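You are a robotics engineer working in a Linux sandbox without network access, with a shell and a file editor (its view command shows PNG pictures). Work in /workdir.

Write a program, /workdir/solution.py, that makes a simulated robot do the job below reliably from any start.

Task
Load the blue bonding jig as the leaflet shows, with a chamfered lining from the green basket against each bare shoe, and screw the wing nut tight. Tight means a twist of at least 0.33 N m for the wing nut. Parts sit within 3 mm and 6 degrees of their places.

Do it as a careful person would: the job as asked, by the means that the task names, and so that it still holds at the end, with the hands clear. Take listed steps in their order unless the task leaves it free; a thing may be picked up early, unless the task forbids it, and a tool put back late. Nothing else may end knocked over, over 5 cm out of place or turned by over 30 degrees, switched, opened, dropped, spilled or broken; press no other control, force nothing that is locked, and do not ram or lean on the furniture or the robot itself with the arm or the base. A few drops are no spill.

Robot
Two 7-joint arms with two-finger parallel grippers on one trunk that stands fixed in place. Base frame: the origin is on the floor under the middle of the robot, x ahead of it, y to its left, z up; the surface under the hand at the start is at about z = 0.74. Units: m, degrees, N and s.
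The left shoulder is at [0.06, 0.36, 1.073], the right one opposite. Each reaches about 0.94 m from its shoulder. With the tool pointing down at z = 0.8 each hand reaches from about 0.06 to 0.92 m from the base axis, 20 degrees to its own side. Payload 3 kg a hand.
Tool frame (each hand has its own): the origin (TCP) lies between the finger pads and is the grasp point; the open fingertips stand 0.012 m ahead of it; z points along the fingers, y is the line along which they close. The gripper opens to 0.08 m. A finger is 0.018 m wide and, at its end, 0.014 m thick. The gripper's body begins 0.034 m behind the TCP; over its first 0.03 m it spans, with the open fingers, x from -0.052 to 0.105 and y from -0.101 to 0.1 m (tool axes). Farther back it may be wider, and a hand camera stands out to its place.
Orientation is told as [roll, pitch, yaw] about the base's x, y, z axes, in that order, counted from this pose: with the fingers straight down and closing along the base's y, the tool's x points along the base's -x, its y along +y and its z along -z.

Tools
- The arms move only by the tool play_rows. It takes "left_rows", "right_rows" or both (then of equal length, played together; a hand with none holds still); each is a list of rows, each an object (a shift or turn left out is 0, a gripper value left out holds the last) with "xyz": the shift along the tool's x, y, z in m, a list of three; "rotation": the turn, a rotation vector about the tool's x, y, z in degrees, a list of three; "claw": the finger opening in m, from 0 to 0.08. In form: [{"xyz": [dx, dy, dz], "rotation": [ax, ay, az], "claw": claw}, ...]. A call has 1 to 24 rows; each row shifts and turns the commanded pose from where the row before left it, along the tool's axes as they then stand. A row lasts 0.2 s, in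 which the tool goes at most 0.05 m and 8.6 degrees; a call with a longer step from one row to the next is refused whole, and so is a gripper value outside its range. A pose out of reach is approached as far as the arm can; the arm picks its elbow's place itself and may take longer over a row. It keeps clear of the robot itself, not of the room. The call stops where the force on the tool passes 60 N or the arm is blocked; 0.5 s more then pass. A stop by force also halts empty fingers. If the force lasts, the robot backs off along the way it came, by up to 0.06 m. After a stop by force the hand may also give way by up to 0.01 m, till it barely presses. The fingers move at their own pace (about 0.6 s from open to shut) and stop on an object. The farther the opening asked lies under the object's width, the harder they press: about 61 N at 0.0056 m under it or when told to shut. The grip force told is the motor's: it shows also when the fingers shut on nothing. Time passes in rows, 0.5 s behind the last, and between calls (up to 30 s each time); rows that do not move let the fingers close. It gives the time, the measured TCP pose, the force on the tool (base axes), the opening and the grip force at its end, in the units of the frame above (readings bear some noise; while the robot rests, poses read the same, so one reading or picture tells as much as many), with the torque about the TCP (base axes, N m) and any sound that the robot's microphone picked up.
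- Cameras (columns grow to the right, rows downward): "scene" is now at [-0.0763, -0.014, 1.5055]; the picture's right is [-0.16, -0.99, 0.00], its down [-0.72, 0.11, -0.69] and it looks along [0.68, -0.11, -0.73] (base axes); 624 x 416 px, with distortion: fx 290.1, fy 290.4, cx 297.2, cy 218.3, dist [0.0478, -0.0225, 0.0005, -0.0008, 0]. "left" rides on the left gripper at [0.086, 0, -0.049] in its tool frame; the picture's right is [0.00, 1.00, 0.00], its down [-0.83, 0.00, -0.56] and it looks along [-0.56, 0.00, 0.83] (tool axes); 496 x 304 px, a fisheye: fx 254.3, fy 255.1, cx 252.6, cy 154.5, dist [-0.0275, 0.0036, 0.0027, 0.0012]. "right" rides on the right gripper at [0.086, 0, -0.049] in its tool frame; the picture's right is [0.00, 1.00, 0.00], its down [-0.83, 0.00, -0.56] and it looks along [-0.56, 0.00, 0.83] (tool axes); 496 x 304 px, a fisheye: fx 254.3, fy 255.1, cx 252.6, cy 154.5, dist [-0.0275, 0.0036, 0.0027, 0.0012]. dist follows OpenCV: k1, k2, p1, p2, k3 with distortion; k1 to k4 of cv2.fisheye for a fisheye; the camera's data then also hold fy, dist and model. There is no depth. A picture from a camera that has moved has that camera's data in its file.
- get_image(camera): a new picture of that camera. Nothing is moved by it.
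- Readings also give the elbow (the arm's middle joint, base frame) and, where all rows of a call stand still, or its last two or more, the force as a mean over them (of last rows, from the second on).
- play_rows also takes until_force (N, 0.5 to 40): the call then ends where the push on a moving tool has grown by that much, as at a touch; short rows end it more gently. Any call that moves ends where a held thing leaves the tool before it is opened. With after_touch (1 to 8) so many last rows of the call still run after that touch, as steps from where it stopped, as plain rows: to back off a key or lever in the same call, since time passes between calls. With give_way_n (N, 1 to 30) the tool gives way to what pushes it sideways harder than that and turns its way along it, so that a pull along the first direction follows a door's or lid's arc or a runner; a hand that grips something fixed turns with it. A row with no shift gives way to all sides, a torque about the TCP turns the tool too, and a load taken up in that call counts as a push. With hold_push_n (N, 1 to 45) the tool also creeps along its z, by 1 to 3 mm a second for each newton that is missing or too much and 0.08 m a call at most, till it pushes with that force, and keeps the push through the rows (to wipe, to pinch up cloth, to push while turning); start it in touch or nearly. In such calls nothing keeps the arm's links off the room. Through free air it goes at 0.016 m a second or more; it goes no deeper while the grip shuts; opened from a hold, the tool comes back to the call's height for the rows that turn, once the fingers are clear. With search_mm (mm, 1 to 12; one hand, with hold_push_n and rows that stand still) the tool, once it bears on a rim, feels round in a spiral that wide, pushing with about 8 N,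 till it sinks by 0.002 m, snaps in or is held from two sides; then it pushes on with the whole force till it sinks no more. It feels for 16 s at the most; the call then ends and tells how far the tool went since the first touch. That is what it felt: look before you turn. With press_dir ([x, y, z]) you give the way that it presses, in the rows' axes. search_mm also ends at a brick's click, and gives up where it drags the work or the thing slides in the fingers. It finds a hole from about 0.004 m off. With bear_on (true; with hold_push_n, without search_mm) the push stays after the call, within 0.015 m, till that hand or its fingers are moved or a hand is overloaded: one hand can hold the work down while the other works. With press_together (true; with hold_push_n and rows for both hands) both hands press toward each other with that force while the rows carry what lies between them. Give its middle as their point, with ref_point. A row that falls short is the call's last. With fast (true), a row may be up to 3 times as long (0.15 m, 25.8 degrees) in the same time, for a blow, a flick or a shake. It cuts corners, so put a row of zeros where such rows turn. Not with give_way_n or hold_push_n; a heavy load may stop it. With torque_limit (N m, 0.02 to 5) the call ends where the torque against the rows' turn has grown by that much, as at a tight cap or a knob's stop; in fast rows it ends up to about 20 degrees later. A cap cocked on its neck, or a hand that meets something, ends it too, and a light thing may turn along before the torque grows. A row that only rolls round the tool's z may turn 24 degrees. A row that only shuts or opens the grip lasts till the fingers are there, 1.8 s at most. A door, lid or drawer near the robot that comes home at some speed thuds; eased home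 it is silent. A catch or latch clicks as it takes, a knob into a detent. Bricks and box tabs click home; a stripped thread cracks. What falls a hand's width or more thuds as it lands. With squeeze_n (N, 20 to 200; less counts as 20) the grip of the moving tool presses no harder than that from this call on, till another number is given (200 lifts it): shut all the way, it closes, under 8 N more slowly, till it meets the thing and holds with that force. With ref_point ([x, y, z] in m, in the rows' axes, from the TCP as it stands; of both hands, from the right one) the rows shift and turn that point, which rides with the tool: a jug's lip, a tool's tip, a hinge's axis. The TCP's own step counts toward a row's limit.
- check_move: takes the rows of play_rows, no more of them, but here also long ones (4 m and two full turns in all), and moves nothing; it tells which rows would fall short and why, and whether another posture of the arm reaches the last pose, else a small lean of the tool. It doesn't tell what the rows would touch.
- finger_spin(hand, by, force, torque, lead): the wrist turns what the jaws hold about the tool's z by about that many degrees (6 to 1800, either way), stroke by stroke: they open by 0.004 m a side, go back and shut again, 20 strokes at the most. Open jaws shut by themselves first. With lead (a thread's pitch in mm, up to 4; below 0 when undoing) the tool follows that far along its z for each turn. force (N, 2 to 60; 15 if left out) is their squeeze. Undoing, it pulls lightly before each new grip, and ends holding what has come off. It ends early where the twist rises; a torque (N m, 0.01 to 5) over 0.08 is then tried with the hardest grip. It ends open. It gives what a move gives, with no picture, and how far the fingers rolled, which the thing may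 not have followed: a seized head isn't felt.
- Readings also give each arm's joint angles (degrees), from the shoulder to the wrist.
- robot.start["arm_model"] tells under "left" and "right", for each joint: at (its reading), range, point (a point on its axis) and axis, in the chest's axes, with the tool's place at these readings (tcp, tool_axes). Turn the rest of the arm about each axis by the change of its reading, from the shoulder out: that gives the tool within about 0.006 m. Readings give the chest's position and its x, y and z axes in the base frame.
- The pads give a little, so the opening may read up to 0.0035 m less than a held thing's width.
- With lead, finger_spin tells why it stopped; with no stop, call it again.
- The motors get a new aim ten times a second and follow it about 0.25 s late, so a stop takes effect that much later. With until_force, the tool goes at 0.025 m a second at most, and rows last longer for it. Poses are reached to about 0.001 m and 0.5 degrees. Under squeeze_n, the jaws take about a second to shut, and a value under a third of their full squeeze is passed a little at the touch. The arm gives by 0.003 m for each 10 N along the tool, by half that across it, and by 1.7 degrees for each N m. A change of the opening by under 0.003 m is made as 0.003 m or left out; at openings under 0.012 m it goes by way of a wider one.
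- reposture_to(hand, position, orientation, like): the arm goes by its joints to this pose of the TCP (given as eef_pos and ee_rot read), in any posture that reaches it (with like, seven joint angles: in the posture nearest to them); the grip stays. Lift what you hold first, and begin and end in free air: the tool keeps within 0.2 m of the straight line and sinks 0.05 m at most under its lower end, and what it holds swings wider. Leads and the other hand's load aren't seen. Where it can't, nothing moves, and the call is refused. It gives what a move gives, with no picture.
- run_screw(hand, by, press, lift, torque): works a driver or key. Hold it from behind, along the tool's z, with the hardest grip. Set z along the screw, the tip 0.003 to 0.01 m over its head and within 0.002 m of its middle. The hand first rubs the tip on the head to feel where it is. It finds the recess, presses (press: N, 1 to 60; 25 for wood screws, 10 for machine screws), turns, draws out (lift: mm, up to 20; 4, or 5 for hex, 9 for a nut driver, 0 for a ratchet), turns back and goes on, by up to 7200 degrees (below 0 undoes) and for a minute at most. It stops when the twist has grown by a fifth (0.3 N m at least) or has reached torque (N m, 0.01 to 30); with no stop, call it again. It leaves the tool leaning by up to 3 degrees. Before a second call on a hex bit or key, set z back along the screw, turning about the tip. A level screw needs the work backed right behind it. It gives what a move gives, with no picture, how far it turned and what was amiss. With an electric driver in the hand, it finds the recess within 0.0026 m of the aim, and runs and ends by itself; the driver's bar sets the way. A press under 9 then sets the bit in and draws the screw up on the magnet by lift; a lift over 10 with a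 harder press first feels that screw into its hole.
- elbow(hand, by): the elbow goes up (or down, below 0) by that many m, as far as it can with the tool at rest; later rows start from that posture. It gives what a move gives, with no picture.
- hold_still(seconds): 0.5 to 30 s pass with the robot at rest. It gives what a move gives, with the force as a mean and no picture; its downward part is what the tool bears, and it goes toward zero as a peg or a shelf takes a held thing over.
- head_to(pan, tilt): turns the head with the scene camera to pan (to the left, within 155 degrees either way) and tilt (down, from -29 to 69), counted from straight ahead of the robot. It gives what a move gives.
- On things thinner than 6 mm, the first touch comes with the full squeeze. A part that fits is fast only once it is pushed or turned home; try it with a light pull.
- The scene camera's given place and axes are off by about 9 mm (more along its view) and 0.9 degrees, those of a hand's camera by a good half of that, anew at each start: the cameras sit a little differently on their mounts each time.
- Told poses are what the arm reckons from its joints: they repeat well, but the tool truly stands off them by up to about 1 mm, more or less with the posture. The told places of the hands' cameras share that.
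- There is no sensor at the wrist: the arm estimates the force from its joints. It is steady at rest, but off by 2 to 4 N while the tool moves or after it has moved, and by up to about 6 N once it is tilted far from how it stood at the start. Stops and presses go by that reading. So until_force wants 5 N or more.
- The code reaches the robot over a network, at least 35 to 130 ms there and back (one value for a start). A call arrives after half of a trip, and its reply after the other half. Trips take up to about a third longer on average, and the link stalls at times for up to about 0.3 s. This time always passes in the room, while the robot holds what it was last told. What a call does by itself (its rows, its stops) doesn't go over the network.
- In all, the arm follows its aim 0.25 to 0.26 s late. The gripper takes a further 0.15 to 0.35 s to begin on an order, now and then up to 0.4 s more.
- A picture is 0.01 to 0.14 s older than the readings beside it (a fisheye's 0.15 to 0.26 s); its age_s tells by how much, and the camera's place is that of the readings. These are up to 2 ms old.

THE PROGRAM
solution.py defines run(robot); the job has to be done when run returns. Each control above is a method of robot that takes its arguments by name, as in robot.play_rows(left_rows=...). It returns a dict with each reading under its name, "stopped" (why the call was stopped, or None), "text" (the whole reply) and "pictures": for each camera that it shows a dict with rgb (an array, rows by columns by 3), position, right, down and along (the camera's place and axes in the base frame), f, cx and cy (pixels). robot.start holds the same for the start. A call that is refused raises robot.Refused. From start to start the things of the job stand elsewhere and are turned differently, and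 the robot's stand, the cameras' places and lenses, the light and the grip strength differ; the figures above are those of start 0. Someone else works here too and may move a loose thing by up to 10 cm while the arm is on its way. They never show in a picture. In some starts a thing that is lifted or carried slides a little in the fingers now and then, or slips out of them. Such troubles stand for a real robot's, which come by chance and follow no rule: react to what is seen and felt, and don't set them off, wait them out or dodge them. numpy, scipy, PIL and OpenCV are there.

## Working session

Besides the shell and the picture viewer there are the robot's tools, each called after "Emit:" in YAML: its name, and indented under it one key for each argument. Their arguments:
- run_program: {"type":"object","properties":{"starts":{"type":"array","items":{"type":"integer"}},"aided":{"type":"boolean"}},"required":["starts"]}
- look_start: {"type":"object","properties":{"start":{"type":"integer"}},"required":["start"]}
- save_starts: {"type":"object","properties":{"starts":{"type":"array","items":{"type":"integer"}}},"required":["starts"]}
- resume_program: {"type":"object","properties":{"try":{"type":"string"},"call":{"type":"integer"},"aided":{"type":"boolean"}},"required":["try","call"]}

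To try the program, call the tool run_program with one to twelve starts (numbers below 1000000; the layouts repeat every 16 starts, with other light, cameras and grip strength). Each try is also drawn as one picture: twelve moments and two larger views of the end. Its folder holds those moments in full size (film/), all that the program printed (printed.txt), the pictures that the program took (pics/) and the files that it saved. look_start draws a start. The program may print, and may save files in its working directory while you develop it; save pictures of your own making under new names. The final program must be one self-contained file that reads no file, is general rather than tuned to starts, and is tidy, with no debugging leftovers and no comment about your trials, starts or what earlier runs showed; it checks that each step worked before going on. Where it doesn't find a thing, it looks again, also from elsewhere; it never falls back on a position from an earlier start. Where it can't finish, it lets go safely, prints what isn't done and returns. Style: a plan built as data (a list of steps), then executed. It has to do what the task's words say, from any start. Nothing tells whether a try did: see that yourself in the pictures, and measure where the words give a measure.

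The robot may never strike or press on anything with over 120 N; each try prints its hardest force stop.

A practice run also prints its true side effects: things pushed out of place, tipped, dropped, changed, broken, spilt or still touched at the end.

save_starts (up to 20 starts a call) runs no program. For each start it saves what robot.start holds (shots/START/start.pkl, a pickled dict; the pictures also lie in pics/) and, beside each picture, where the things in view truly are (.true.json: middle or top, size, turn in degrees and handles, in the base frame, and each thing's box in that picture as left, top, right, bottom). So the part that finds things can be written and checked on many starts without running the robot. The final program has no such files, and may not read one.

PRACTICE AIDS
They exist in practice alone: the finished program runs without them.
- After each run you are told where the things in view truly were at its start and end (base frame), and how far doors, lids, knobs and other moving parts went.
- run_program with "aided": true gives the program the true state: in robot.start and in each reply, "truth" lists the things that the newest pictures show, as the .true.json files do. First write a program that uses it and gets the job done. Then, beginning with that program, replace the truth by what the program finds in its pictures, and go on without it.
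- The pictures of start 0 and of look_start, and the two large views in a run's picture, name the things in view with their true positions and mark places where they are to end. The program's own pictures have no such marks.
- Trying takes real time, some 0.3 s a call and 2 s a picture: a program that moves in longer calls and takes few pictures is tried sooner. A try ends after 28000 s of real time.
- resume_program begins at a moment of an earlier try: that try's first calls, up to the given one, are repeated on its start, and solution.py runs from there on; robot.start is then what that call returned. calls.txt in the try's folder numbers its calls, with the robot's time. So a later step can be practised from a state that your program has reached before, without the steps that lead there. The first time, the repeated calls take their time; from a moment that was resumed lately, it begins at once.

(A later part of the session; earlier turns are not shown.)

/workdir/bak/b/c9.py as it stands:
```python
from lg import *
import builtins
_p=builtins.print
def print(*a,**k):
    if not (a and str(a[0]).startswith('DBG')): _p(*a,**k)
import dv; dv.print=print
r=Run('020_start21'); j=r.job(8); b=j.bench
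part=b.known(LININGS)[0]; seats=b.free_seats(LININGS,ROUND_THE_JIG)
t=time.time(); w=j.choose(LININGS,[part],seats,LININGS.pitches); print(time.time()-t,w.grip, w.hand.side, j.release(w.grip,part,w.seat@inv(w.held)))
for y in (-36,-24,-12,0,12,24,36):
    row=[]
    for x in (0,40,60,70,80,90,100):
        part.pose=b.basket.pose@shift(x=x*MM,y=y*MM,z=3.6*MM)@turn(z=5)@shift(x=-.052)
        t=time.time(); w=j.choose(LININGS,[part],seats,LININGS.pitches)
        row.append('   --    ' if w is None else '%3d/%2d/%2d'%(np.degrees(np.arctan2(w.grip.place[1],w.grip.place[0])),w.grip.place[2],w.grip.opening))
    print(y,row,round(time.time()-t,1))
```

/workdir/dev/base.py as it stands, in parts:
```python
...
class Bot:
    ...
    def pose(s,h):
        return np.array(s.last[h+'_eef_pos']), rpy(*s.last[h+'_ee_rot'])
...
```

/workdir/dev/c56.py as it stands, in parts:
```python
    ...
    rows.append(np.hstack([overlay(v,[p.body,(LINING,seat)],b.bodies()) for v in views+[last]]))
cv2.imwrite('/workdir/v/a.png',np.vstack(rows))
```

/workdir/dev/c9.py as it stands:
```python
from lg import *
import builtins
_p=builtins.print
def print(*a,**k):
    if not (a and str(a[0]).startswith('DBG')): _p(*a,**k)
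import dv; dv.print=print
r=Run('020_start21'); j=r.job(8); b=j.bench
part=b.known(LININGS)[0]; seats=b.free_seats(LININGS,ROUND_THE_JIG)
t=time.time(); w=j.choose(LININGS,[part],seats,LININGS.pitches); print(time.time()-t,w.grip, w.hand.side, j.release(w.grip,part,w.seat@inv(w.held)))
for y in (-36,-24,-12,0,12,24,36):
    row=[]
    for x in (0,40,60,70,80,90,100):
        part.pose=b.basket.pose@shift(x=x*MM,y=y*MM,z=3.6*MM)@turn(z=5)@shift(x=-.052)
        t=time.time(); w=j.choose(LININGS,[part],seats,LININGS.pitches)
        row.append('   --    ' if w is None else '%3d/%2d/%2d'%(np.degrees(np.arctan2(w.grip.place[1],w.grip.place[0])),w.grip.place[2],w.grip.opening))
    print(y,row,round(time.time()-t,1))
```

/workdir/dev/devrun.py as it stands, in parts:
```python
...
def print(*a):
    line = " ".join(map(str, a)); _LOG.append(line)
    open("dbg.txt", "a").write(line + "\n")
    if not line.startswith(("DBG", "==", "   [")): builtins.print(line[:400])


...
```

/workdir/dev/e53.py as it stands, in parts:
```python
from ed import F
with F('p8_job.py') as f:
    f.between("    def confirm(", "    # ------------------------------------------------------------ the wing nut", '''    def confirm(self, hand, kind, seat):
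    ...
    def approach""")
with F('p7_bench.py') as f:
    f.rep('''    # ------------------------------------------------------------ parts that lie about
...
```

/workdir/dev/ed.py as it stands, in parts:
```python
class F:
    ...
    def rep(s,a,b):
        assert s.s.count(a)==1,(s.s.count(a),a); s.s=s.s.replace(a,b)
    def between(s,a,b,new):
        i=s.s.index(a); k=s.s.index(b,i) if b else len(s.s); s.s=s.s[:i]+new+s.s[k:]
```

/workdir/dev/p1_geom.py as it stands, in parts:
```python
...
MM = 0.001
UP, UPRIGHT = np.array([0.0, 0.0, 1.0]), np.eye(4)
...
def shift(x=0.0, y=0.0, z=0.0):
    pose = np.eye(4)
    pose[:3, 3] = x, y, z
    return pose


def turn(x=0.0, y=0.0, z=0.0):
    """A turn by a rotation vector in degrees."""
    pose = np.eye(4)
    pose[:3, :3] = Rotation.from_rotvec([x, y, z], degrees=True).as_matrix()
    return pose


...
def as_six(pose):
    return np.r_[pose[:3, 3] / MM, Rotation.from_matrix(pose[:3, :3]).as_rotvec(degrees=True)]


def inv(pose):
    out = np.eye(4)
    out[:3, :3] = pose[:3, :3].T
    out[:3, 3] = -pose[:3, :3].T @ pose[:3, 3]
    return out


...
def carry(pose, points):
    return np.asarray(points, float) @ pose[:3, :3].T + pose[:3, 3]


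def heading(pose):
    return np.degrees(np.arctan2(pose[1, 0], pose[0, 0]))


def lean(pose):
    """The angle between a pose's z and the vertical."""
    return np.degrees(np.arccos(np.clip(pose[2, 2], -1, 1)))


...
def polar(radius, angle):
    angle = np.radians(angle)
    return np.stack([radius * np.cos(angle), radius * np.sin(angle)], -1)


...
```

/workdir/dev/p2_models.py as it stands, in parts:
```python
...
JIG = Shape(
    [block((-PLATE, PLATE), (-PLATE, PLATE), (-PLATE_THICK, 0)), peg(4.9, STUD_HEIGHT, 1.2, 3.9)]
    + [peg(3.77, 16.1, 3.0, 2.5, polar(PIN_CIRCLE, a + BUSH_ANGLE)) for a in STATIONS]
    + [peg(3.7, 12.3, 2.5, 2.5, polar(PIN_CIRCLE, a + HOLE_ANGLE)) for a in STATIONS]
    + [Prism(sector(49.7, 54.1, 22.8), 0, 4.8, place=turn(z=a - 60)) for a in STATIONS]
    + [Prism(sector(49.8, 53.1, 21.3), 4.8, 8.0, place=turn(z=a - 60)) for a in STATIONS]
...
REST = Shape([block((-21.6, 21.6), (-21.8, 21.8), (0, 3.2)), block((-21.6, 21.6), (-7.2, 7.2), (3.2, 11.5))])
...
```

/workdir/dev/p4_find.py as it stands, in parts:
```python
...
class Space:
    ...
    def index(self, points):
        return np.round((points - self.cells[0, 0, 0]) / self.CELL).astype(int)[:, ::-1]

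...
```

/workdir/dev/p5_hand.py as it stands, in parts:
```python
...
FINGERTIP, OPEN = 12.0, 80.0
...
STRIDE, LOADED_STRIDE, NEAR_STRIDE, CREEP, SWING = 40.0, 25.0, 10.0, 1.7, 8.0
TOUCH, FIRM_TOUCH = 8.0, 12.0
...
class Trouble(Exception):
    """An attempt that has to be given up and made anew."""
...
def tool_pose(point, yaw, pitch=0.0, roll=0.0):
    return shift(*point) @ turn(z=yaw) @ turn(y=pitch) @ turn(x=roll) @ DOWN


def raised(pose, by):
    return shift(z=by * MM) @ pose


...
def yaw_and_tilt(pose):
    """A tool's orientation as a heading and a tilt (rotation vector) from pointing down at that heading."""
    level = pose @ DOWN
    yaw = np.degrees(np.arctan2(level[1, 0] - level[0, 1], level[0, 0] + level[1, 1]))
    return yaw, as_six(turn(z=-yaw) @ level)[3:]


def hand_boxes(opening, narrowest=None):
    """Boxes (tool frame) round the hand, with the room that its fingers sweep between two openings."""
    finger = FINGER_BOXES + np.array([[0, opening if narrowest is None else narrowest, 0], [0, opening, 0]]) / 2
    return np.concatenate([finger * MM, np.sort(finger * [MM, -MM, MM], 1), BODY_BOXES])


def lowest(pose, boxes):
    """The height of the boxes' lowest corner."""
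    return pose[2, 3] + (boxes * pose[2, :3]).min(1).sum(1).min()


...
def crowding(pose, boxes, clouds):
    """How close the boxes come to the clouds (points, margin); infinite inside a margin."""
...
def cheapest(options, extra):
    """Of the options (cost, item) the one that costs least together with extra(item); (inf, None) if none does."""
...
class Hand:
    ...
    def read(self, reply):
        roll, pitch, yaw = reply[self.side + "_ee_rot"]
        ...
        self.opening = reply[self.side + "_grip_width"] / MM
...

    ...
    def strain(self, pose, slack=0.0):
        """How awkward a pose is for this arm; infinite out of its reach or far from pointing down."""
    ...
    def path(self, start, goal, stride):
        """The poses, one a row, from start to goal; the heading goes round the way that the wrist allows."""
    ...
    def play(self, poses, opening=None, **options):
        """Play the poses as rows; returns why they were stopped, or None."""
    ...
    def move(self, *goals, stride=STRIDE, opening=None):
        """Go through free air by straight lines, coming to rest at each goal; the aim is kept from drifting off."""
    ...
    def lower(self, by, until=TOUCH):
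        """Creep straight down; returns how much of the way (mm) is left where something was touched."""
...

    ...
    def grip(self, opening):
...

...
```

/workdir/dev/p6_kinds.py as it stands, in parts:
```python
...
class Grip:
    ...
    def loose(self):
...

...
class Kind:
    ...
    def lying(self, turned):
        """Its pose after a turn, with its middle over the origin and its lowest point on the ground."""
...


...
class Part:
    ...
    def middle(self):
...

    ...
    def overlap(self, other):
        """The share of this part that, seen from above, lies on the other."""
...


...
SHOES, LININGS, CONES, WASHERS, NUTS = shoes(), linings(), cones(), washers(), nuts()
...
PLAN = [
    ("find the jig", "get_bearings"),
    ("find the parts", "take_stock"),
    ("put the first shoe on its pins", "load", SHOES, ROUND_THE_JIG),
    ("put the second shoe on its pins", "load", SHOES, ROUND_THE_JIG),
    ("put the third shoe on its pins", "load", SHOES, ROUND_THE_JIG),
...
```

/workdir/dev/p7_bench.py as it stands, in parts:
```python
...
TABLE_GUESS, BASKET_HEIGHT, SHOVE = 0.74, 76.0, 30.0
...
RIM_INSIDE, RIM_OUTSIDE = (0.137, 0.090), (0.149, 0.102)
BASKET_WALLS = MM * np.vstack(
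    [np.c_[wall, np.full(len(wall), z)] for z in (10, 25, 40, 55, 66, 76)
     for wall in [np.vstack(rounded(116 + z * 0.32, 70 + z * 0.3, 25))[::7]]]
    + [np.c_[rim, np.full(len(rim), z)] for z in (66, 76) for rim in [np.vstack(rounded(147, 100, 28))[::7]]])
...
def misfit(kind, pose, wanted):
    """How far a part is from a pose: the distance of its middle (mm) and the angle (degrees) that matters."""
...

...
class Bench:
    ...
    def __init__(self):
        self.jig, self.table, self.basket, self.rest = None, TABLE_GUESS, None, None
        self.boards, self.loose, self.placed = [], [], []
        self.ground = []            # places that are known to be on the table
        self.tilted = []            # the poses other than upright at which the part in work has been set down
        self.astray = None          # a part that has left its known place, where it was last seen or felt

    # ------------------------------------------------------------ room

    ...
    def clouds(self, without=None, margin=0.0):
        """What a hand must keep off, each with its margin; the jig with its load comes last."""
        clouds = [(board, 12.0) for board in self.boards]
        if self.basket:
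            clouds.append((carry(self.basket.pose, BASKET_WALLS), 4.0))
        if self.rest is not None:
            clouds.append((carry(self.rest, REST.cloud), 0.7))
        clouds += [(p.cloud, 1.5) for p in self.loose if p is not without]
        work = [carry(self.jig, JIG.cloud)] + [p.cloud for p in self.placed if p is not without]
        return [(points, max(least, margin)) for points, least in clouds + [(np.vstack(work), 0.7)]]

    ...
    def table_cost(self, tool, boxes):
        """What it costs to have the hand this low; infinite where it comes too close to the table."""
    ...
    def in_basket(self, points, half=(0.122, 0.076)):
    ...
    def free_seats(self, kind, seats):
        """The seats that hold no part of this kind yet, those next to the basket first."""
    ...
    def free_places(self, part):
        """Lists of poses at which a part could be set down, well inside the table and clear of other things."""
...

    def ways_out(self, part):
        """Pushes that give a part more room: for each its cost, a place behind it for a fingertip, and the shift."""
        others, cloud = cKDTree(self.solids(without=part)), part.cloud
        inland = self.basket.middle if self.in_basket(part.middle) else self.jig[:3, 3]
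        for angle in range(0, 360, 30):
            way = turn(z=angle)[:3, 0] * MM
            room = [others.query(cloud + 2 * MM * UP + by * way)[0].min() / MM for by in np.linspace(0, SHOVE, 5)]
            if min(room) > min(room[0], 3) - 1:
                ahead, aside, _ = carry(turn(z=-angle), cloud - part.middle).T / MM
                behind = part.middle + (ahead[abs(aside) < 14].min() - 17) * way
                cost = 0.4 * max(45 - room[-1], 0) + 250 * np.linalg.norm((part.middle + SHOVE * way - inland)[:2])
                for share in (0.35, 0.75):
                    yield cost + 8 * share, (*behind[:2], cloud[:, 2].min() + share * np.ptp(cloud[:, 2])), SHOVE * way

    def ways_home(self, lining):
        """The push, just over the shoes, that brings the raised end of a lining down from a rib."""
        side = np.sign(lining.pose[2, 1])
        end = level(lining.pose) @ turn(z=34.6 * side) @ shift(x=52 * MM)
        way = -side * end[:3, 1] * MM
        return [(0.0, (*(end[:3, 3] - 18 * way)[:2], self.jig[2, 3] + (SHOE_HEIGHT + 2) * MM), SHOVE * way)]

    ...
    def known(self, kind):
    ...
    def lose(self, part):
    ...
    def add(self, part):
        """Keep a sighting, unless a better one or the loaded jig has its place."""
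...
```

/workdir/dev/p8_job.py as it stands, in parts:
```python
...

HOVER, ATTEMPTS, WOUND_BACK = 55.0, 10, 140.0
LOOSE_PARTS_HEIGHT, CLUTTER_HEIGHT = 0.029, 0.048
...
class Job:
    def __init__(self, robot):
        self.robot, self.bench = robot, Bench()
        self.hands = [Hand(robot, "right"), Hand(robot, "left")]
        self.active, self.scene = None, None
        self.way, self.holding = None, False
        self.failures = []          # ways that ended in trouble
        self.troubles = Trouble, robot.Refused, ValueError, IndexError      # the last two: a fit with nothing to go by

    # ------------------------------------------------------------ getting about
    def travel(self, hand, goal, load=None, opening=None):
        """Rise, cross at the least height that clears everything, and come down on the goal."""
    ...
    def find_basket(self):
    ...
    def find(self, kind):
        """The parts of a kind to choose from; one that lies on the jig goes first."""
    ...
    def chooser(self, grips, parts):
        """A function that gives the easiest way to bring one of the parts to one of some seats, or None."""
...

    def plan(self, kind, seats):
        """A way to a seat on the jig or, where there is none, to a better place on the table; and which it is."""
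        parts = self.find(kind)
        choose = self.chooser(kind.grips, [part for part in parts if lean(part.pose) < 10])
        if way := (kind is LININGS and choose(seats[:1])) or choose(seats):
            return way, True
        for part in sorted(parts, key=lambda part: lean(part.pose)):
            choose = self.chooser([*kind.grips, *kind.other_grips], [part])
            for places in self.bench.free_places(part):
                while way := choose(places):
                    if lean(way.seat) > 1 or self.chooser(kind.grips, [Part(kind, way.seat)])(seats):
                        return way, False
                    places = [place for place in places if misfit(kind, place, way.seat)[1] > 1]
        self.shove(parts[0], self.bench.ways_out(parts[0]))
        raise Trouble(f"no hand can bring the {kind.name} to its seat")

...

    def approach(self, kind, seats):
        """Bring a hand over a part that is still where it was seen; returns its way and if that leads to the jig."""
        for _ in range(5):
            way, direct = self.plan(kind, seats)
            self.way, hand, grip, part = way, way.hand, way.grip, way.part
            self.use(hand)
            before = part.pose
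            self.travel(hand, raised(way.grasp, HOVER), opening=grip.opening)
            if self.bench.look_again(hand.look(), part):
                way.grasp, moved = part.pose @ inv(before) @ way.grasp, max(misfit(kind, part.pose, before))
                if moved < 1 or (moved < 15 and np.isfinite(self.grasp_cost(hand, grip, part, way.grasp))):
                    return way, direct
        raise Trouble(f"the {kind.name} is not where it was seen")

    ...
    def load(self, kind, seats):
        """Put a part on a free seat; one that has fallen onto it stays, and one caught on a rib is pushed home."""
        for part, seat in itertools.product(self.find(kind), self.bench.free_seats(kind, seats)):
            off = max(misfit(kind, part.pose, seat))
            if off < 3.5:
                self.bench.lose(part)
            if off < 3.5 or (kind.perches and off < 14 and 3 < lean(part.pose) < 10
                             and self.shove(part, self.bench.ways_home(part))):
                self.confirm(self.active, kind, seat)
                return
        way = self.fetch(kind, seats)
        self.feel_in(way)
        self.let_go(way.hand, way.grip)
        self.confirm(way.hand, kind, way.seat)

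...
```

```bash
cd /workdir/dev; export OMP_NUM_THREADS=1 OPENBLAS_NUM_THREADS=1; cat > c62.py <<'E'
exec(open('cs.py').read())
LAY={}
for n in ['043_start%d'%s for s in range(61,68)]+['046_start%d'%s for s in range(68,78)]+['039_start%d'%s for s in (59,60)]: LAY[int(n.split('start')[1])%16]=n
print(LAY)
ims=[]
for l in sorted(LAY):
    r=Run(LAY[l]); b=r.job(2).bench; im=np.full((480,480,3),255,np.uint8); c=b.jig[:2,3]
    def D(P,col):
        q=(240-(P[:,1::-1]-c[::-1])*640).astype(int); q=q[np.all((q>=0)&(q<480),1)]; im[q[:,1],q[:,0]]=col
    for bo in b.boards:
        for q in (240-(bo[:,1::-1]-c[::-1])*640).astype(int): cv2.circle(im,tuple(q.tolist()),1,(0,0,255),-1)
    for q in (240-(carry(b.basket.pose,BASKET_WALLS)[:,1::-1]-c[::-1])*640).astype(int): cv2.circle(im,tuple(q.tolist()),1,(0,160,0),-1)
    D(carry(b.jig,JIG.points),(255,0,0)); D(carry(b.rest,REST.points),(0,140,255))
    for p in b.loose+(r.job(7).bench.known(LININGS) if 7 in r.states else []): D(p.cloud,(0,0,0))
    cv2.putText(im,f"{l}: {LAY[l]} jig {c.round(2)}",(4,16),0,0.5,(0,0,0),1); cv2.rectangle(im,(0,0),(479,479),(0,0,0)); ims.append(im)
cv2.imwrite('/workdir/v/a.png',np.vstack([np.hstack(ims[i:i+4]) for i in range(0,16,4)]))
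E
python c62.py
```

```text
{13: '046_start77', 14: '043_start62', 15: '043_start63', 0: '043_start64', 1: '043_start65', 2: '043_start66', 3: '043_start67', 4: '046_start68', 5: '046_start69', 6: '046_start70', 7: '046_start71', 8: '046_start72', 9: '046_start73', 10: '046_start74', 11: '039_start59', 12: '039_start60'}Traceback (most recent call last):
  File "/workdir/dev/c62.py", line 13, in <module>
    D(carry(b.jig,JIG.points),(255,0,0)); D(carry(b.rest,REST.points),(0,140,255))
                                            ~~~~~^^^^^^^^^^^^^^^^^^^^
  File "/workdir/dev/p1_geom.py", line 54, in carry
    return np.asarray(points, float) @ pose[:3, :3].T + pose[:3, 3]
                                       ~~~~^^^^^^^^
TypeError: 'NoneType' object is not subscriptable
```

View /workdir/v/a.png

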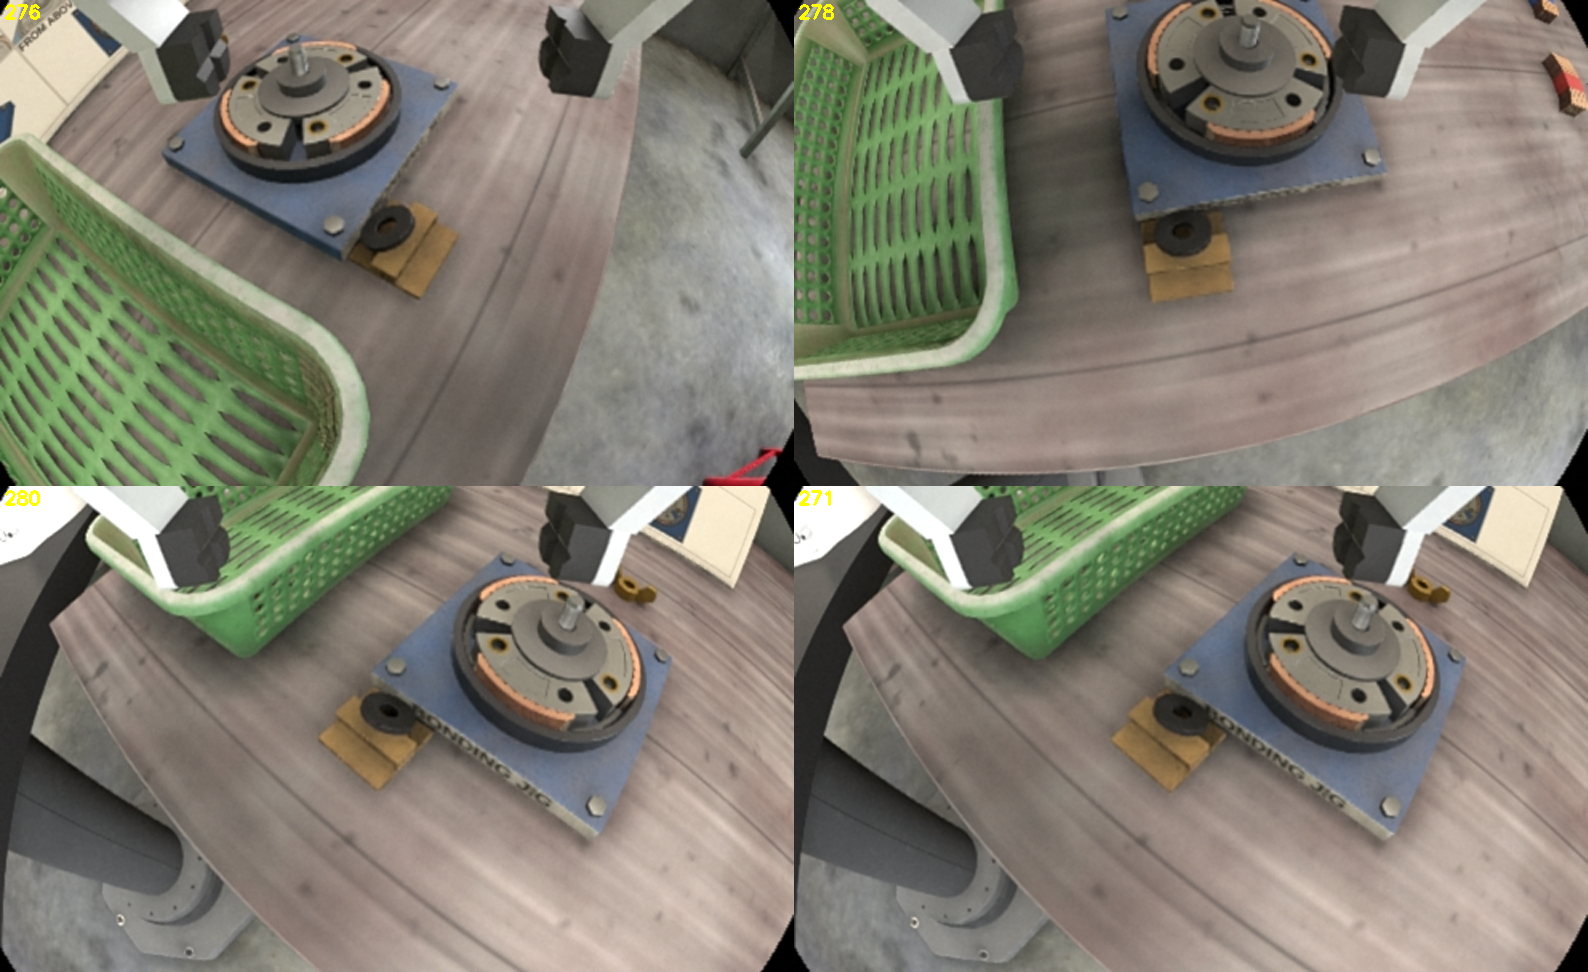

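```bash
cd /workdir/dev; export OMP_NUM_THREADS=1 OPENBLAS_NUM_THREADS=1; sed -i 's/; D(carry(b.rest,REST.points),(0,140,255))/\n    if b.rest is not None: D(carry(b.rest,REST.points),(0,140,255))\n    else: print("no rest",LAY[l])/' c62.py; python c62.py && echo ok
```

```text
{13: '046_start77', 14: '043_start62', 15: '043_start63', 0: '043_start64', 1: '043_start65', 2: '043_start66', 3: '043_start67', 4: '046_start68', 5: '046_start69', 6: '046_start70', 7: '046_start71', 8: '046_start72', 9: '046_start73', 10: '046_start74', 11: '039_start59', 12: '039_start60'}
no rest 046_start70
ok
```

View /workdir/v/a.png

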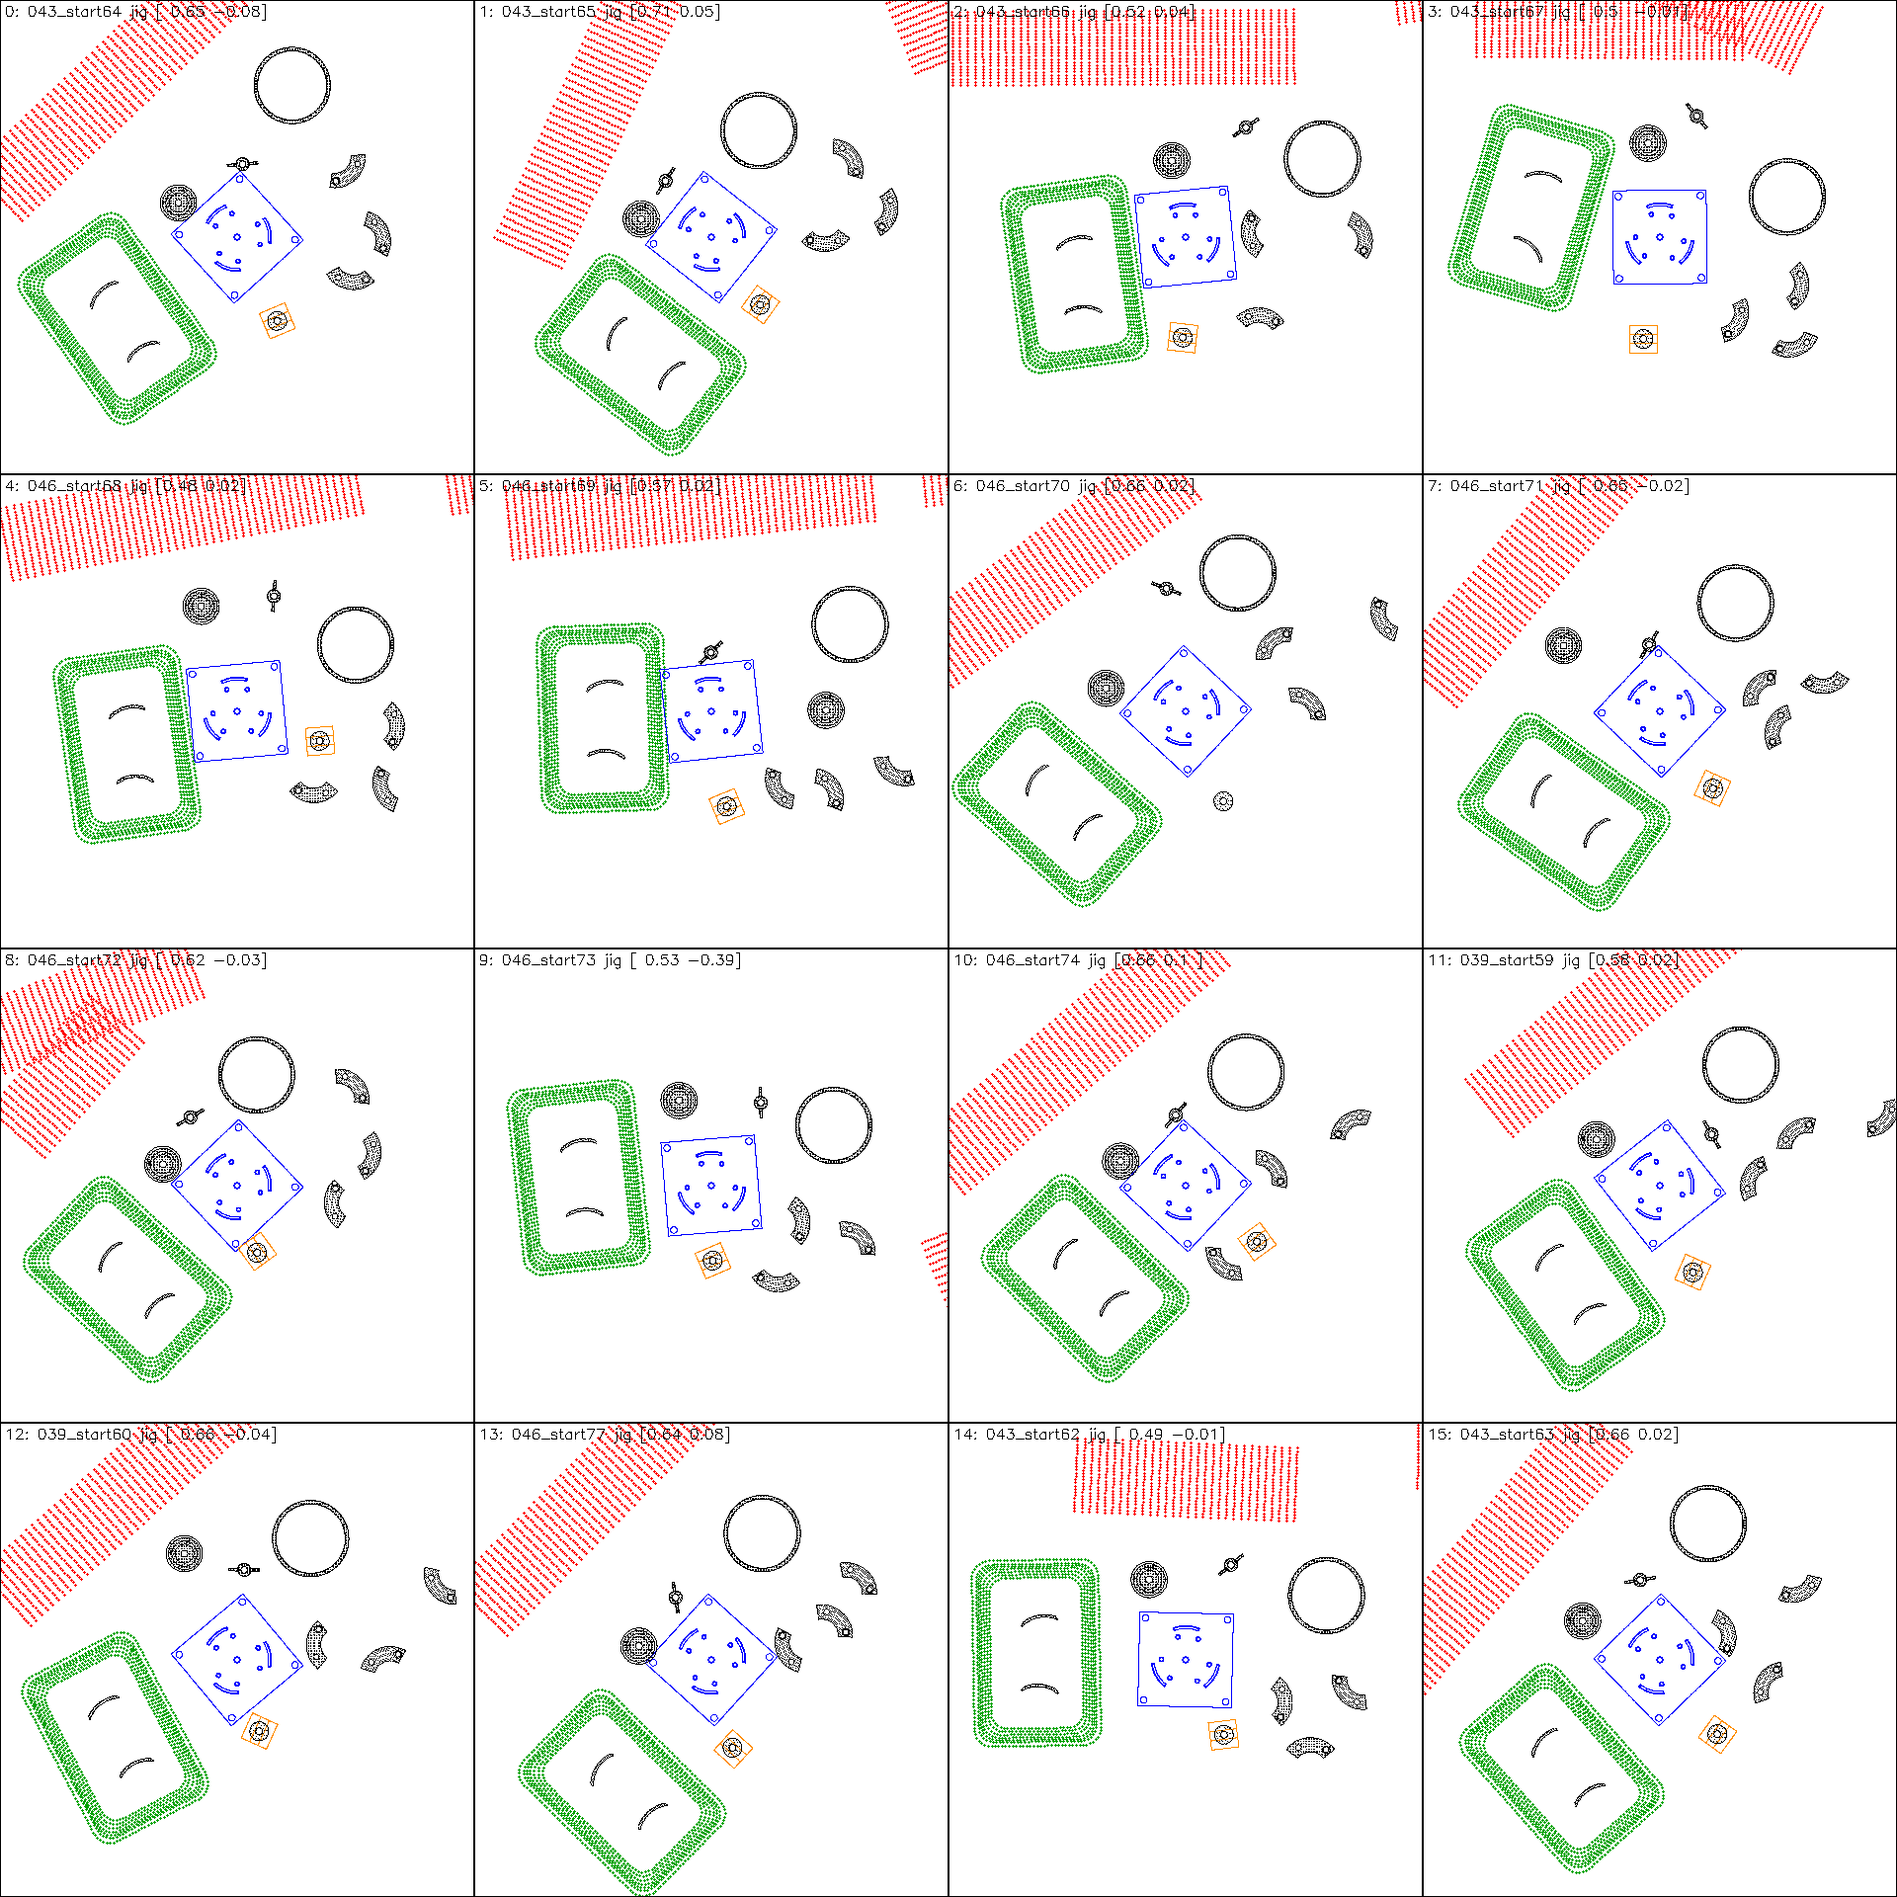

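```bash
cd /workdir/dev; export OMP_NUM_THREADS=1 OPENBLAS_NUM_THREADS=1; cat > c63.py <<'E'
# coverage: parts fallen on the table near their pick place or round the jig
exec(open('cs.py').read())
LAY={}
for n in ['043_start%d'%s for s in range(61,68)]+['046_start%d'%s for s in (68,69,70,71,73,74,77)]+['039_start%d'%s for s in (56,59,60)]: LAY[int(n.split('start')[1])%16]=n
class Stop(Exception): pass
RUNS={}
def sample(seed):
    rng=np.random.default_rng(seed); l=seed%16
    if l not in RUNS: RUNS[l]=Run(LAY[l]); RUNS[l].log=RUNS[l].log[:1]
    r=RUNS[l]; step=rng.choice([s for s in (2,3,4,5,6,7,8,9,10,11) if s in r.states]); kind,seats=PLAN[step][2:]
    j=r.job(step); b=j.bench
    near=kind is not LININGS and rng.random()<0.5
    known=b.known(kind); p0=known[rng.integers(len(known))] if known else None
    if p0: b.loose.remove(p0)
    solids=b.solids(); solids=solids[solids[:,2]<b.table+0.07]; tree=cKDTree(solids)
    for _ in range(500):
        rests=[UPRIGHT,*kind.rests]+([turn(y=180)] if kind is SHOES else []); rest=rests[rng.integers(len(rests))]
        c=p0.middle[:2]+rng.normal(0,0.04,2) if near else b.jig[:2,3]+polar(rng.uniform(0.085,0.16),rng.uniform(0,360))
        p=Part(kind,shift(*c,b.table)@kind.lying(turn(z=rng.uniform(0,360))@rest),1.5); cl=p.cloud
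        if b.in_basket(cl,(0.119,0.073)).any() or (np.abs(carry(inv(b.jig),cl)[:,:2]).max(1)<0.074)[cl[:,2]<b.jig[2,3]].any() or tree.query(cl)[0].min()<0.0025: continue
        if any(q.overlap(p)>0.02 for q in b.loose): continue
        break
    b.loose.append(p); j.find=lambda kind:[p]
    return j,p,seats,f"{seed} L{l} s{step} {kind.name} {'near' if near else 'jig'} lean {lean(p.pose):.0f} jig{(carry(inv(b.jig),p.middle)[:2]/MM).round()} bas{(carry(inv(b.basket.pose),p.middle)[:2]/MM).round()}"
if __name__=='__main__':
  for seed in range(int(sys.argv[1]),int(sys.argv[2])):
    j,p,seats,s=sample(seed); b=j.bench; kind=p.kind; t=time.time(); moved=False; s+=' :: '
    def use(h): raise Stop(sys._getframe(1).f_locals['push'])
    j.use=use
    for n in range(7):
        try: way,direct=j.plan(kind,b.free_seats(kind,seats)); s+=f"OK {'direct' if direct else 'regrip'}"; break
        except Trouble:
            b.loose.append(p); b.astray=None
            if moved: s+='FAIL'; break
            moved=True; b.basket.pose=b.basket.pose@shift(y=-0.036*np.sign(carry(inv(b.basket.pose),b.jig[:3,3])[1])); s+='BASKET '
        except Stop as e:
            p.pose=shift(*e.args[0]*0.8)@p.pose; b.loose.append(p); b.astray=None; s+='shove '
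    else: s+='FAIL(loop)'
    print(s,round(time.time()-t),flush=True)
E
(python c63.py 0 160 > /tmp/m1.txt 2>&1 &); timeout 560 python c63.py 160 320 > /tmp/m2.txt 2>&1; cat /tmp/m1.txt /tmp/m2.txt | wc -l;  cat /tmp/m1.txt /tmp/m2.txt | grep -v ":: OK"
```

```text
280
7 L7 s11 wing nut jig lean 90 jig[118.  81.] bas[  98. -153.] :: shove OK regrip 2
17 L1 s9 spreader cone near lean 0 jig[135.  94.] bas[ 163. -121.] :: shove shove BASKET shove FAIL 19
31 L15 s7 lining jig lean 90 jig[-80. 109.] bas[ -59. -124.] :: shove shove BASKET OK regrip 19
33 L1 s10 washer jig lean 0 jig[117.  98.] bas[ 145. -117.] :: BASKET OK regrip 8
40 L8 s7 lining jig lean 90 jig[-94. 122.] bas[-104. -100.] :: shove BASKET shove shove shove OK regrip 49
41 L9 s8 lining jig lean 90 jig[108.  93.] bas[  75. -117.] :: shove shove shove shove shove shove shove FAIL(loop) 35
63 L15 s6 lining jig lean 0 jig[ 3. 98.] bas[  24. -132.] :: shove shove shove OK regrip 78
70 L6 s8 lining jig lean 90 jig[ 50. 130.] bas[  -0. -115.] :: shove shove BASKET shove OK regrip 27
71 L7 s11 wing nut jig lean 0 jig[112.  55.] bas[  88. -179.] :: shove OK direct 4
86 L6 s11 wing nut near lean 90 jig[ 194. -121.] bas[ 141. -368.] :: shove BASKET FAIL 3
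93 L13 s11 wing nut jig lean 90 jig[-38. 113.] bas[   5. -138.] :: shove shove shove shove shove shove shove FAIL(loop) 9
111 L15 s6 lining jig lean 0 jig[-25.  88.] bas[  -3. -143.] :: shove OK regrip 36
112 L0 s3 shoe jig lean 180 jig[ 91. 116.] bas[  71. -104.] :: BASKET OK regrip 4
161 L1 s11 wing nut jig lean 125 jig[117.  85.] bas[ 144. -131.] :: shove shove shove BASKET shove FAIL 11
164 L4 s7 lining jig lean 0 jig[68. 90.] bas[100. -94.] :: BASKET OK direct 26
166 L6 s11 wing nut near lean 90 jig[ 178. -169.] bas[ 124. -416.] :: BASKET FAIL 2
185 L9 s4 shoe jig lean 90 jig[ 61. 106.] bas[  28. -103.] :: shove shove shove shove shove shove shove FAIL(loop) 20
187 L11 s7 lining jig lean 90 jig[ 40. 116.] bas[ 75. -96.] :: BASKET OK regrip 12
194 L2 s11 wing nut jig lean 90 jig[-102.   22.] bas[ -68. -156.] :: shove shove BASKET shove shove shove FAIL 14
216 L8 s11 wing nut jig lean 90 jig[-70. 105.] bas[ -81. -118.] :: shove shove BASKET shove shove shove shove FAIL(loop) 10
227 L3 s6 lining jig lean 90 jig[105.  37.] bas[-103.  142.] :: shove BASKET OK regrip 17
228 L4 s8 lining jig lean 90 jig[-118.   10.] bas[ -90. -163.] :: shove OK regrip 10
231 L7 s4 shoe jig lean 90 jig[-23.  96.] bas[ -40. -119.] :: shove shove shove shove shove BASKET OK regrip 15
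233 L9 s2 shoe jig lean 180 jig[78. 89.] bas[  44. -120.] :: shove BASKET OK regrip 5
234 L10 s6 lining jig lean 90 jig[69. 97.] bas[  57. -117.] :: BASKET OK regrip 14
235 L11 s8 lining jig lean 90 jig[ 87. -23.] bas[ 127. -233.] :: shove OK regrip 11
271 L15 s11 wing nut jig lean 90 jig[91. 93.] bas[ 113. -133.] :: shove OK regrip 2
275 L3 s4 shoe jig lean 0 jig[-14. 118.] bas[34. 99.] :: BASKET OK direct 3
279 L7 s7 lining jig lean 0 jig[ 82. 133.] bas[ 70. -98.] :: BASKET OK regrip 27
282 L10 s9 spreader cone near lean 0 jig[153. 114.] bas[140. -97.] :: shove BASKET OK direct 6
287 L15 s11 wing nut jig lean 90 jig[-98. -32.] bas[ -71. -265.] :: shove shove shove shove shove shove shove FAIL(loop) 7
294 L6 s3 shoe jig lean 90 jig[ 40. 136.] bas[  -9. -109.] :: shove BASKET OK regrip 6
298 L10 s6 lining jig lean 90 jig[-60. 117.] bas[ -73. -100.] :: BASKET OK regrip 9
315 L11 s8 lining jig lean 90 jig[ 97. 112.] bas[132. -98.] :: shove BASKET OK regrip 16
```

```bash
cd /workdir/dev; export OMP_NUM_THREADS=1 OPENBLAS_NUM_THREADS=1; pkill -f c63.py; mkdir -p ../bak/f; cp p*.py ../bak/f/; python - <<'E'
from ed import F
with F('p7_bench.py') as f:
    f.rep('''        self.astray = None          # a part that has left its known place, where it was last seen or felt
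''','''        self.astray = None          # a part that has left its known place, where it was last seen or felt
        self.basket_pushed = False
''')
    f.rep("        if self.basket:\n            clouds.append","        if self.basket not in (None, without):\n            clouds.append")
    f.between("    def ways_out(self, part):","    def ways_home(self, lining):",'''    def ways_out(self, part, can_take):
        """Pushes that give a part more room: for each its cost, a place behind it for a fingertip, and the shift."""
        others, cloud = cKDTree(self.solids()), part.cloud
        inland = self.basket.pose if self.in_basket(part.middle) else self.jig
        for angle in heading(inland) + np.arange(0, 360, 30):
            way = turn(z=angle)[:3, 0] * MM
            room = np.array([others.query(cloud + 2 * MM * UP + by * way)[0].min() / MM
                             for by in np.linspace(0, 2 * SHOVE, 9)])
            free = np.minimum.accumulate(room) > min(room[0], 3) - 1
            if free[4]:
                needed = next((count for count in (1, 2) if free[4 * count]
                               and can_take(replace(part, pose=shift(*count * SHOVE * way) @ part.pose))), 3)
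                cost = (20 * needed + 0.4 * max(45 - room[4], 0)
                        + 250 * np.linalg.norm((part.middle + SHOVE * way - inland[:3, 3])[:2]))
                ahead, aside, _ = carry(turn(z=-angle), cloud - part.middle).T / MM
                behind = part.middle + (ahead[abs(aside) < 14].min() - 17) * way
                for share in (0.35, 0.75):
                    height = cloud[:, 2].min() + share * np.ptp(cloud[:, 2])
                    yield cost + 8 * share, (*behind[:2], height), (SHOVE + 7) * way

    def ways_aside(self, part):
        """The one push that takes the basket a little away from a part beside it, if it meets nothing."""
        side = self.basket.pose @ turn(z=np.copysign(90, carry(inv(self.basket.pose), part.middle)[1]))
        push = -42 * MM * side[:3, 0]
        beside = self.in_basket(part.middle, np.add(RIM_OUTSIDE, 0.11)) and not self.in_basket(part.middle)
        room = cKDTree(self.solids(without=self.basket)).query(carry(self.basket.pose, BASKET_WALLS) + push)[0].min()
        if beside and room > 0.015 and not self.basket_pushed:
            yield 0.0, carry(side, (RIM_OUTSIDE[1] + 17 * MM, 0, (BASKET_HEIGHT - 12) * MM)), push

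''')
with F('p8_job.py') as f:
    f.between("    def plan(self, kind, seats):","    def approach(self, kind, seats):",'''    def way_for(self, parts, seats):
        """A way to a seat on the jig or else to a better place on the table, and which it is; None if there is none."""
        kind = parts[0].kind
        choose = self.chooser(kind.grips, [part for part in parts if lean(part.pose) < 10])
        if way := (kind is LININGS and choose(seats[:1])) or choose(seats):
            return way, True
        for part in sorted(parts, key=lambda part: lean(part.pose)):
            choose = self.chooser([*kind.grips, *kind.other_grips], [part])
            for places in self.bench.free_places(part):
                while way := choose(places):
                    if lean(way.seat) > 1 or self.chooser(kind.grips, [Part(kind, way.seat)])(seats):
                        return way, False
                    places = [place for place in places if misfit(kind, place, way.seat)[1] > 1]
        return None

    # ------------------------------------------------------------ pushing

    def shove(self, thing, pushes):
        """Give a thing the easiest of the pushes, with the shut fingers; returns whether a hand could."""
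        bench, boxes, clouds, options = self.bench, hand_boxes(0), self.bench.clouds(without=thing), []
        for (cost, behind, push), yaw, pitch, roll in itertools.product(
                pushes, heading(bench.basket.pose) + np.arange(0, 360, 30), (0, 15, 30),
                (0, 10, -10, 20, -20, 23, -23)):
            start = tool_pose(behind, yaw, pitch, roll) @ shift(z=-FINGERTIP * MM)
            start = shift(z=behind[2] - lowest(start, boxes)) @ start
            cost += 0.1 * (pitch + abs(roll))
            options += [(cost + hand.strain(start) + 3 * (hand is not self.active), (hand, start, push))
                        for hand in self.hands]

        def effort(option):
            hand, start, push = option
            poses = [raised(shift(*share * push) @ start, by) for share in (0, 0.5, 1) for by in (0, 25)]
            blocked = any(np.isinf(hand.strain(pose, 8) + bench.table_cost(pose, boxes))
                          or np.isinf(crowding(pose, boxes, clouds)) for pose in poses)
            tried = sum(np.linalg.norm(start[:3, 3] - earlier) < 5 * MM for earlier in self.shoves)
            return np.inf if blocked else crowding(start, boxes, [*clouds, (thing.cloud, 1.0)]) + 30 * tried

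        if option := cheapest(options, effort)[1]:
            hand, start, push = option
            print("DBG shove", thing.kind.name, hand.side, push / MM, as_six(start), yaw_and_tilt(start))
            self.shoves.append(start[:3, 3])
            self.use(hand)
            self.travel(hand, raised(start, 25), opening=0)
            if hand.lower(25) < 1:
                hand.play(hand.path(hand.aim, shift(*push) @ hand.aim, 2 * CREEP), until_force=TOUCH)
                thing.pose = shift(*0.8 * push) @ thing.pose
                bench.basket_pushed |= thing is bench.basket
            hand.move(raised(hand.aim, HOVER), stride=NEAR_STRIDE)
            hand.grip(OPEN)
        return option is not None

    def make_room(self, part, seats):
        """Push the basket away from a part that no hand can take, or else the part to where one can."""
        bench = self.bench
        bench.lose(part)
        if self.shove(bench.basket, bench.ways_aside(part)):
            bench.loose = [other for other in bench.loose if not bench.in_basket(other.middle, RIM_OUTSIDE)]
            self.find_basket()
        else:
            self.shove(bench.astray, bench.ways_out(part, lambda pushed: self.way_for([pushed], seats)))

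    # ------------------------------------------------------------ taking and putting

''')
    f.rep('''            way, direct = self.plan(kind, seats)
''','''            parts = self.find(kind)
            if not (found := self.way_for(parts, seats)):
                self.make_room(parts[0], seats)
                raise Trouble(f"no hand can bring the {kind.name} to its seat")
            way, direct = found
''')
    f.rep('''            if off < 3.5:
                self.bench.lose(part)
            if off < 3.5 or (kind.perches and off < 14 and 3 < lean(part.pose) < 10
                             and self.shove(part, self.bench.ways_home(part))):
                self.confirm''','''            if off < 3.5 or (kind.perches and off < 14 and 3 < lean(part.pose) < 10
                             and self.shove(part, self.bench.ways_home(part))):
                self.bench.lose(part)
                self.confirm''')
    f.rep('''        self.failures = []          # ways that ended in trouble
''','''        self.failures = []          # ways that ended in trouble
        self.shoves = []            # where the fingers have been set for a push
''')
    f.rep("HOVER, ATTEMPTS, WOUND_BACK = 55.0, 10,","HOVER, ATTEMPTS, WOUND_BACK = 55.0, 14,")
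E
cat ed.py; python - <<'E'
s=open('/workdir/dev/c63.py').read()
s=s[:s.index("if __name__")]+'''if __name__=='__main__':
  seeds=eval(sys.argv[1])
  for seed in seeds:
    j,p,seats,s=sample(seed); b=j.bench; kind=p.kind; t=time.time(); s+=' :: '
    def use(h): f=sys._getframe(1).f_locals; raise Stop(f['push'],f['thing'])
    j.use=use
    for n in range(6):
        found=j.way_for([p],b.free_seats(kind,seats))
        if found: s+=f"OK {'direct' if found[1] else 'regrip'}"; break
        try: j.make_room(p,b.free_seats(kind,seats)); s+='FAIL'; break
        except Stop as e:
            push,thing=e.args
            if thing is b.basket:
                b.loose=[o for o in b.loose if not b.in_basket(o.middle)]; b.basket.pose=shift(*push*0.85)@b.basket.pose; b.basket_pushed=True; s+='BASKET '
            else: p.pose=shift(*push*0.8)@p.pose; s+='shove '
            b.loose.append(p); b.astray=None
    else: s+='FAIL(loop)'
    print(s,round(time.time()-t),flush=True)
'''
open('/workdir/dev/c63.py','w').write(s)
E
(timeout 560 python c63.py "[7,17,31,33,40,41,63,70,71,86,93,111,112,161,164,166]" > /tmp/m1.txt 2>&1 &); timeout 560 python c63.py "[185,187,194,216,227,228,231,233,234,235,271,275,279,282,287,294,298,315]" > /tmp/m2.txt 2>&1; sleep 5; cat /tmp/m1.txt /tmp/m2.txt
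```

```text
class F:
    def __init__(s,n): s.n='/workdir/dev/'+n; s.s=open(s.n).read()
    def __enter__(s): return s
    def __exit__(s,t,*a):
        if t is None: open(s.n,'w').write(s.s)
    def rep(s,a,b):
        assert s.s.count(a)==1,(s.s.count(a),a); s.s=s.s.replace(a,b)
    def between(s,a,b,new):
        i=s.s.index(a); k=s.s.index(b,i) if b else len(s.s); s.s=s.s[:i]+new+s.s[k:]
7 L7 s11 wing nut jig lean 90 jig[118.  81.] bas[  98. -153.] :: BASKET OK regrip 1
17 L1 s9 spreader cone near lean 0 jig[135.  94.] bas[ 163. -121.] :: BASKET OK regrip 4
31 L15 s7 lining jig lean 90 jig[-80. 109.] bas[ -59. -124.] :: shove OK regrip 32
33 L1 s10 washer jig lean 0 jig[117.  98.] bas[ 145. -117.] :: BASKET OK regrip 5
40 L8 s7 lining jig lean 90 jig[-94. 122.] bas[-104. -100.] :: shove shove OK regrip 162
41 L9 s8 lining jig lean 90 jig[108.  93.] bas[  75. -117.] :: BASKET OK regrip 8
63 L15 s6 lining jig lean 0 jig[ 3. 98.] bas[  24. -132.] :: BASKET OK direct 23
70 L6 s8 lining jig lean 90 jig[ 50. 130.] bas[  -0. -115.] :: BASKET OK regrip 8
71 L7 s11 wing nut jig lean 0 jig[112.  55.] bas[  88. -179.] :: BASKET OK direct 3
86 L6 s11 wing nut near lean 90 jig[ 194. -121.] bas[ 141. -368.] :: shove shove FAIL 15
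93 L13 s11 wing nut jig lean 90 jig[-38. 113.] bas[   5. -138.] :: BASKET OK regrip 1
185 L9 s4 shoe jig lean 90 jig[ 61. 106.] bas[  28. -103.] :: BASKET shove OK regrip 8
187 L11 s7 lining jig lean 90 jig[ 40. 116.] bas[ 75. -96.] :: FAIL 30
194 L2 s11 wing nut jig lean 90 jig[-102.   22.] bas[ -68. -156.] :: BASKET shove OK regrip 7
216 L8 s11 wing nut jig lean 90 jig[-70. 105.] bas[ -81. -118.] :: BASKET OK regrip 1
227 L3 s6 lining jig lean 90 jig[105.  37.] bas[-103.  142.] :: BASKET shove OK regrip 19
228 L4 s8 lining jig lean 90 jig[-118.   10.] bas[ -90. -163.] :: BASKET shove OK regrip 45
231 L7 s4 shoe jig lean 90 jig[-23.  96.] bas[ -40. -119.] :: BASKET OK regrip 2
233 L9 s2 shoe jig lean 180 jig[78. 89.] bas[  44. -120.] :: BASKET shove OK regrip 8
234 L10 s6 lining jig lean 90 jig[69. 97.] bas[  57. -117.] :: BASKET OK regrip 10
235 L11 s8 lining jig lean 90 jig[ 87. -23.] bas[ 127. -233.] :: FAIL 18
271 L15 s11 wing nut jig lean 90 jig[91. 93.] bas[ 113. -133.] :: BASKET shove OK regrip 7
275 L3 s4 shoe jig lean 0 jig[-14. 118.] bas[34. 99.] :: BASKET OK direct 1
279 L7 s7 lining jig lean 0 jig[ 82. 133.] bas[ 70. -98.] :: FAIL 149
282 L10 s9 spreader cone near lean 0 jig[153. 114.] bas[140. -97.] :: BASKET OK direct 2
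287 L15 s11 wing nut jig lean 90 jig[-98. -32.] bas[ -71. -265.] :: shove OK regrip 8
294 L6 s3 shoe jig lean 90 jig[ 40. 136.] bas[  -9. -109.] :: BASKET OK regrip 2
298 L10 s6 lining jig lean 90 jig[-60. 117.] bas[ -73. -100.] :: BASKET OK regrip 8
315 L11 s8 lining jig lean 90 jig[ 97. 112.] bas[132. -98.] :: BASKET shove OK regrip 49
```

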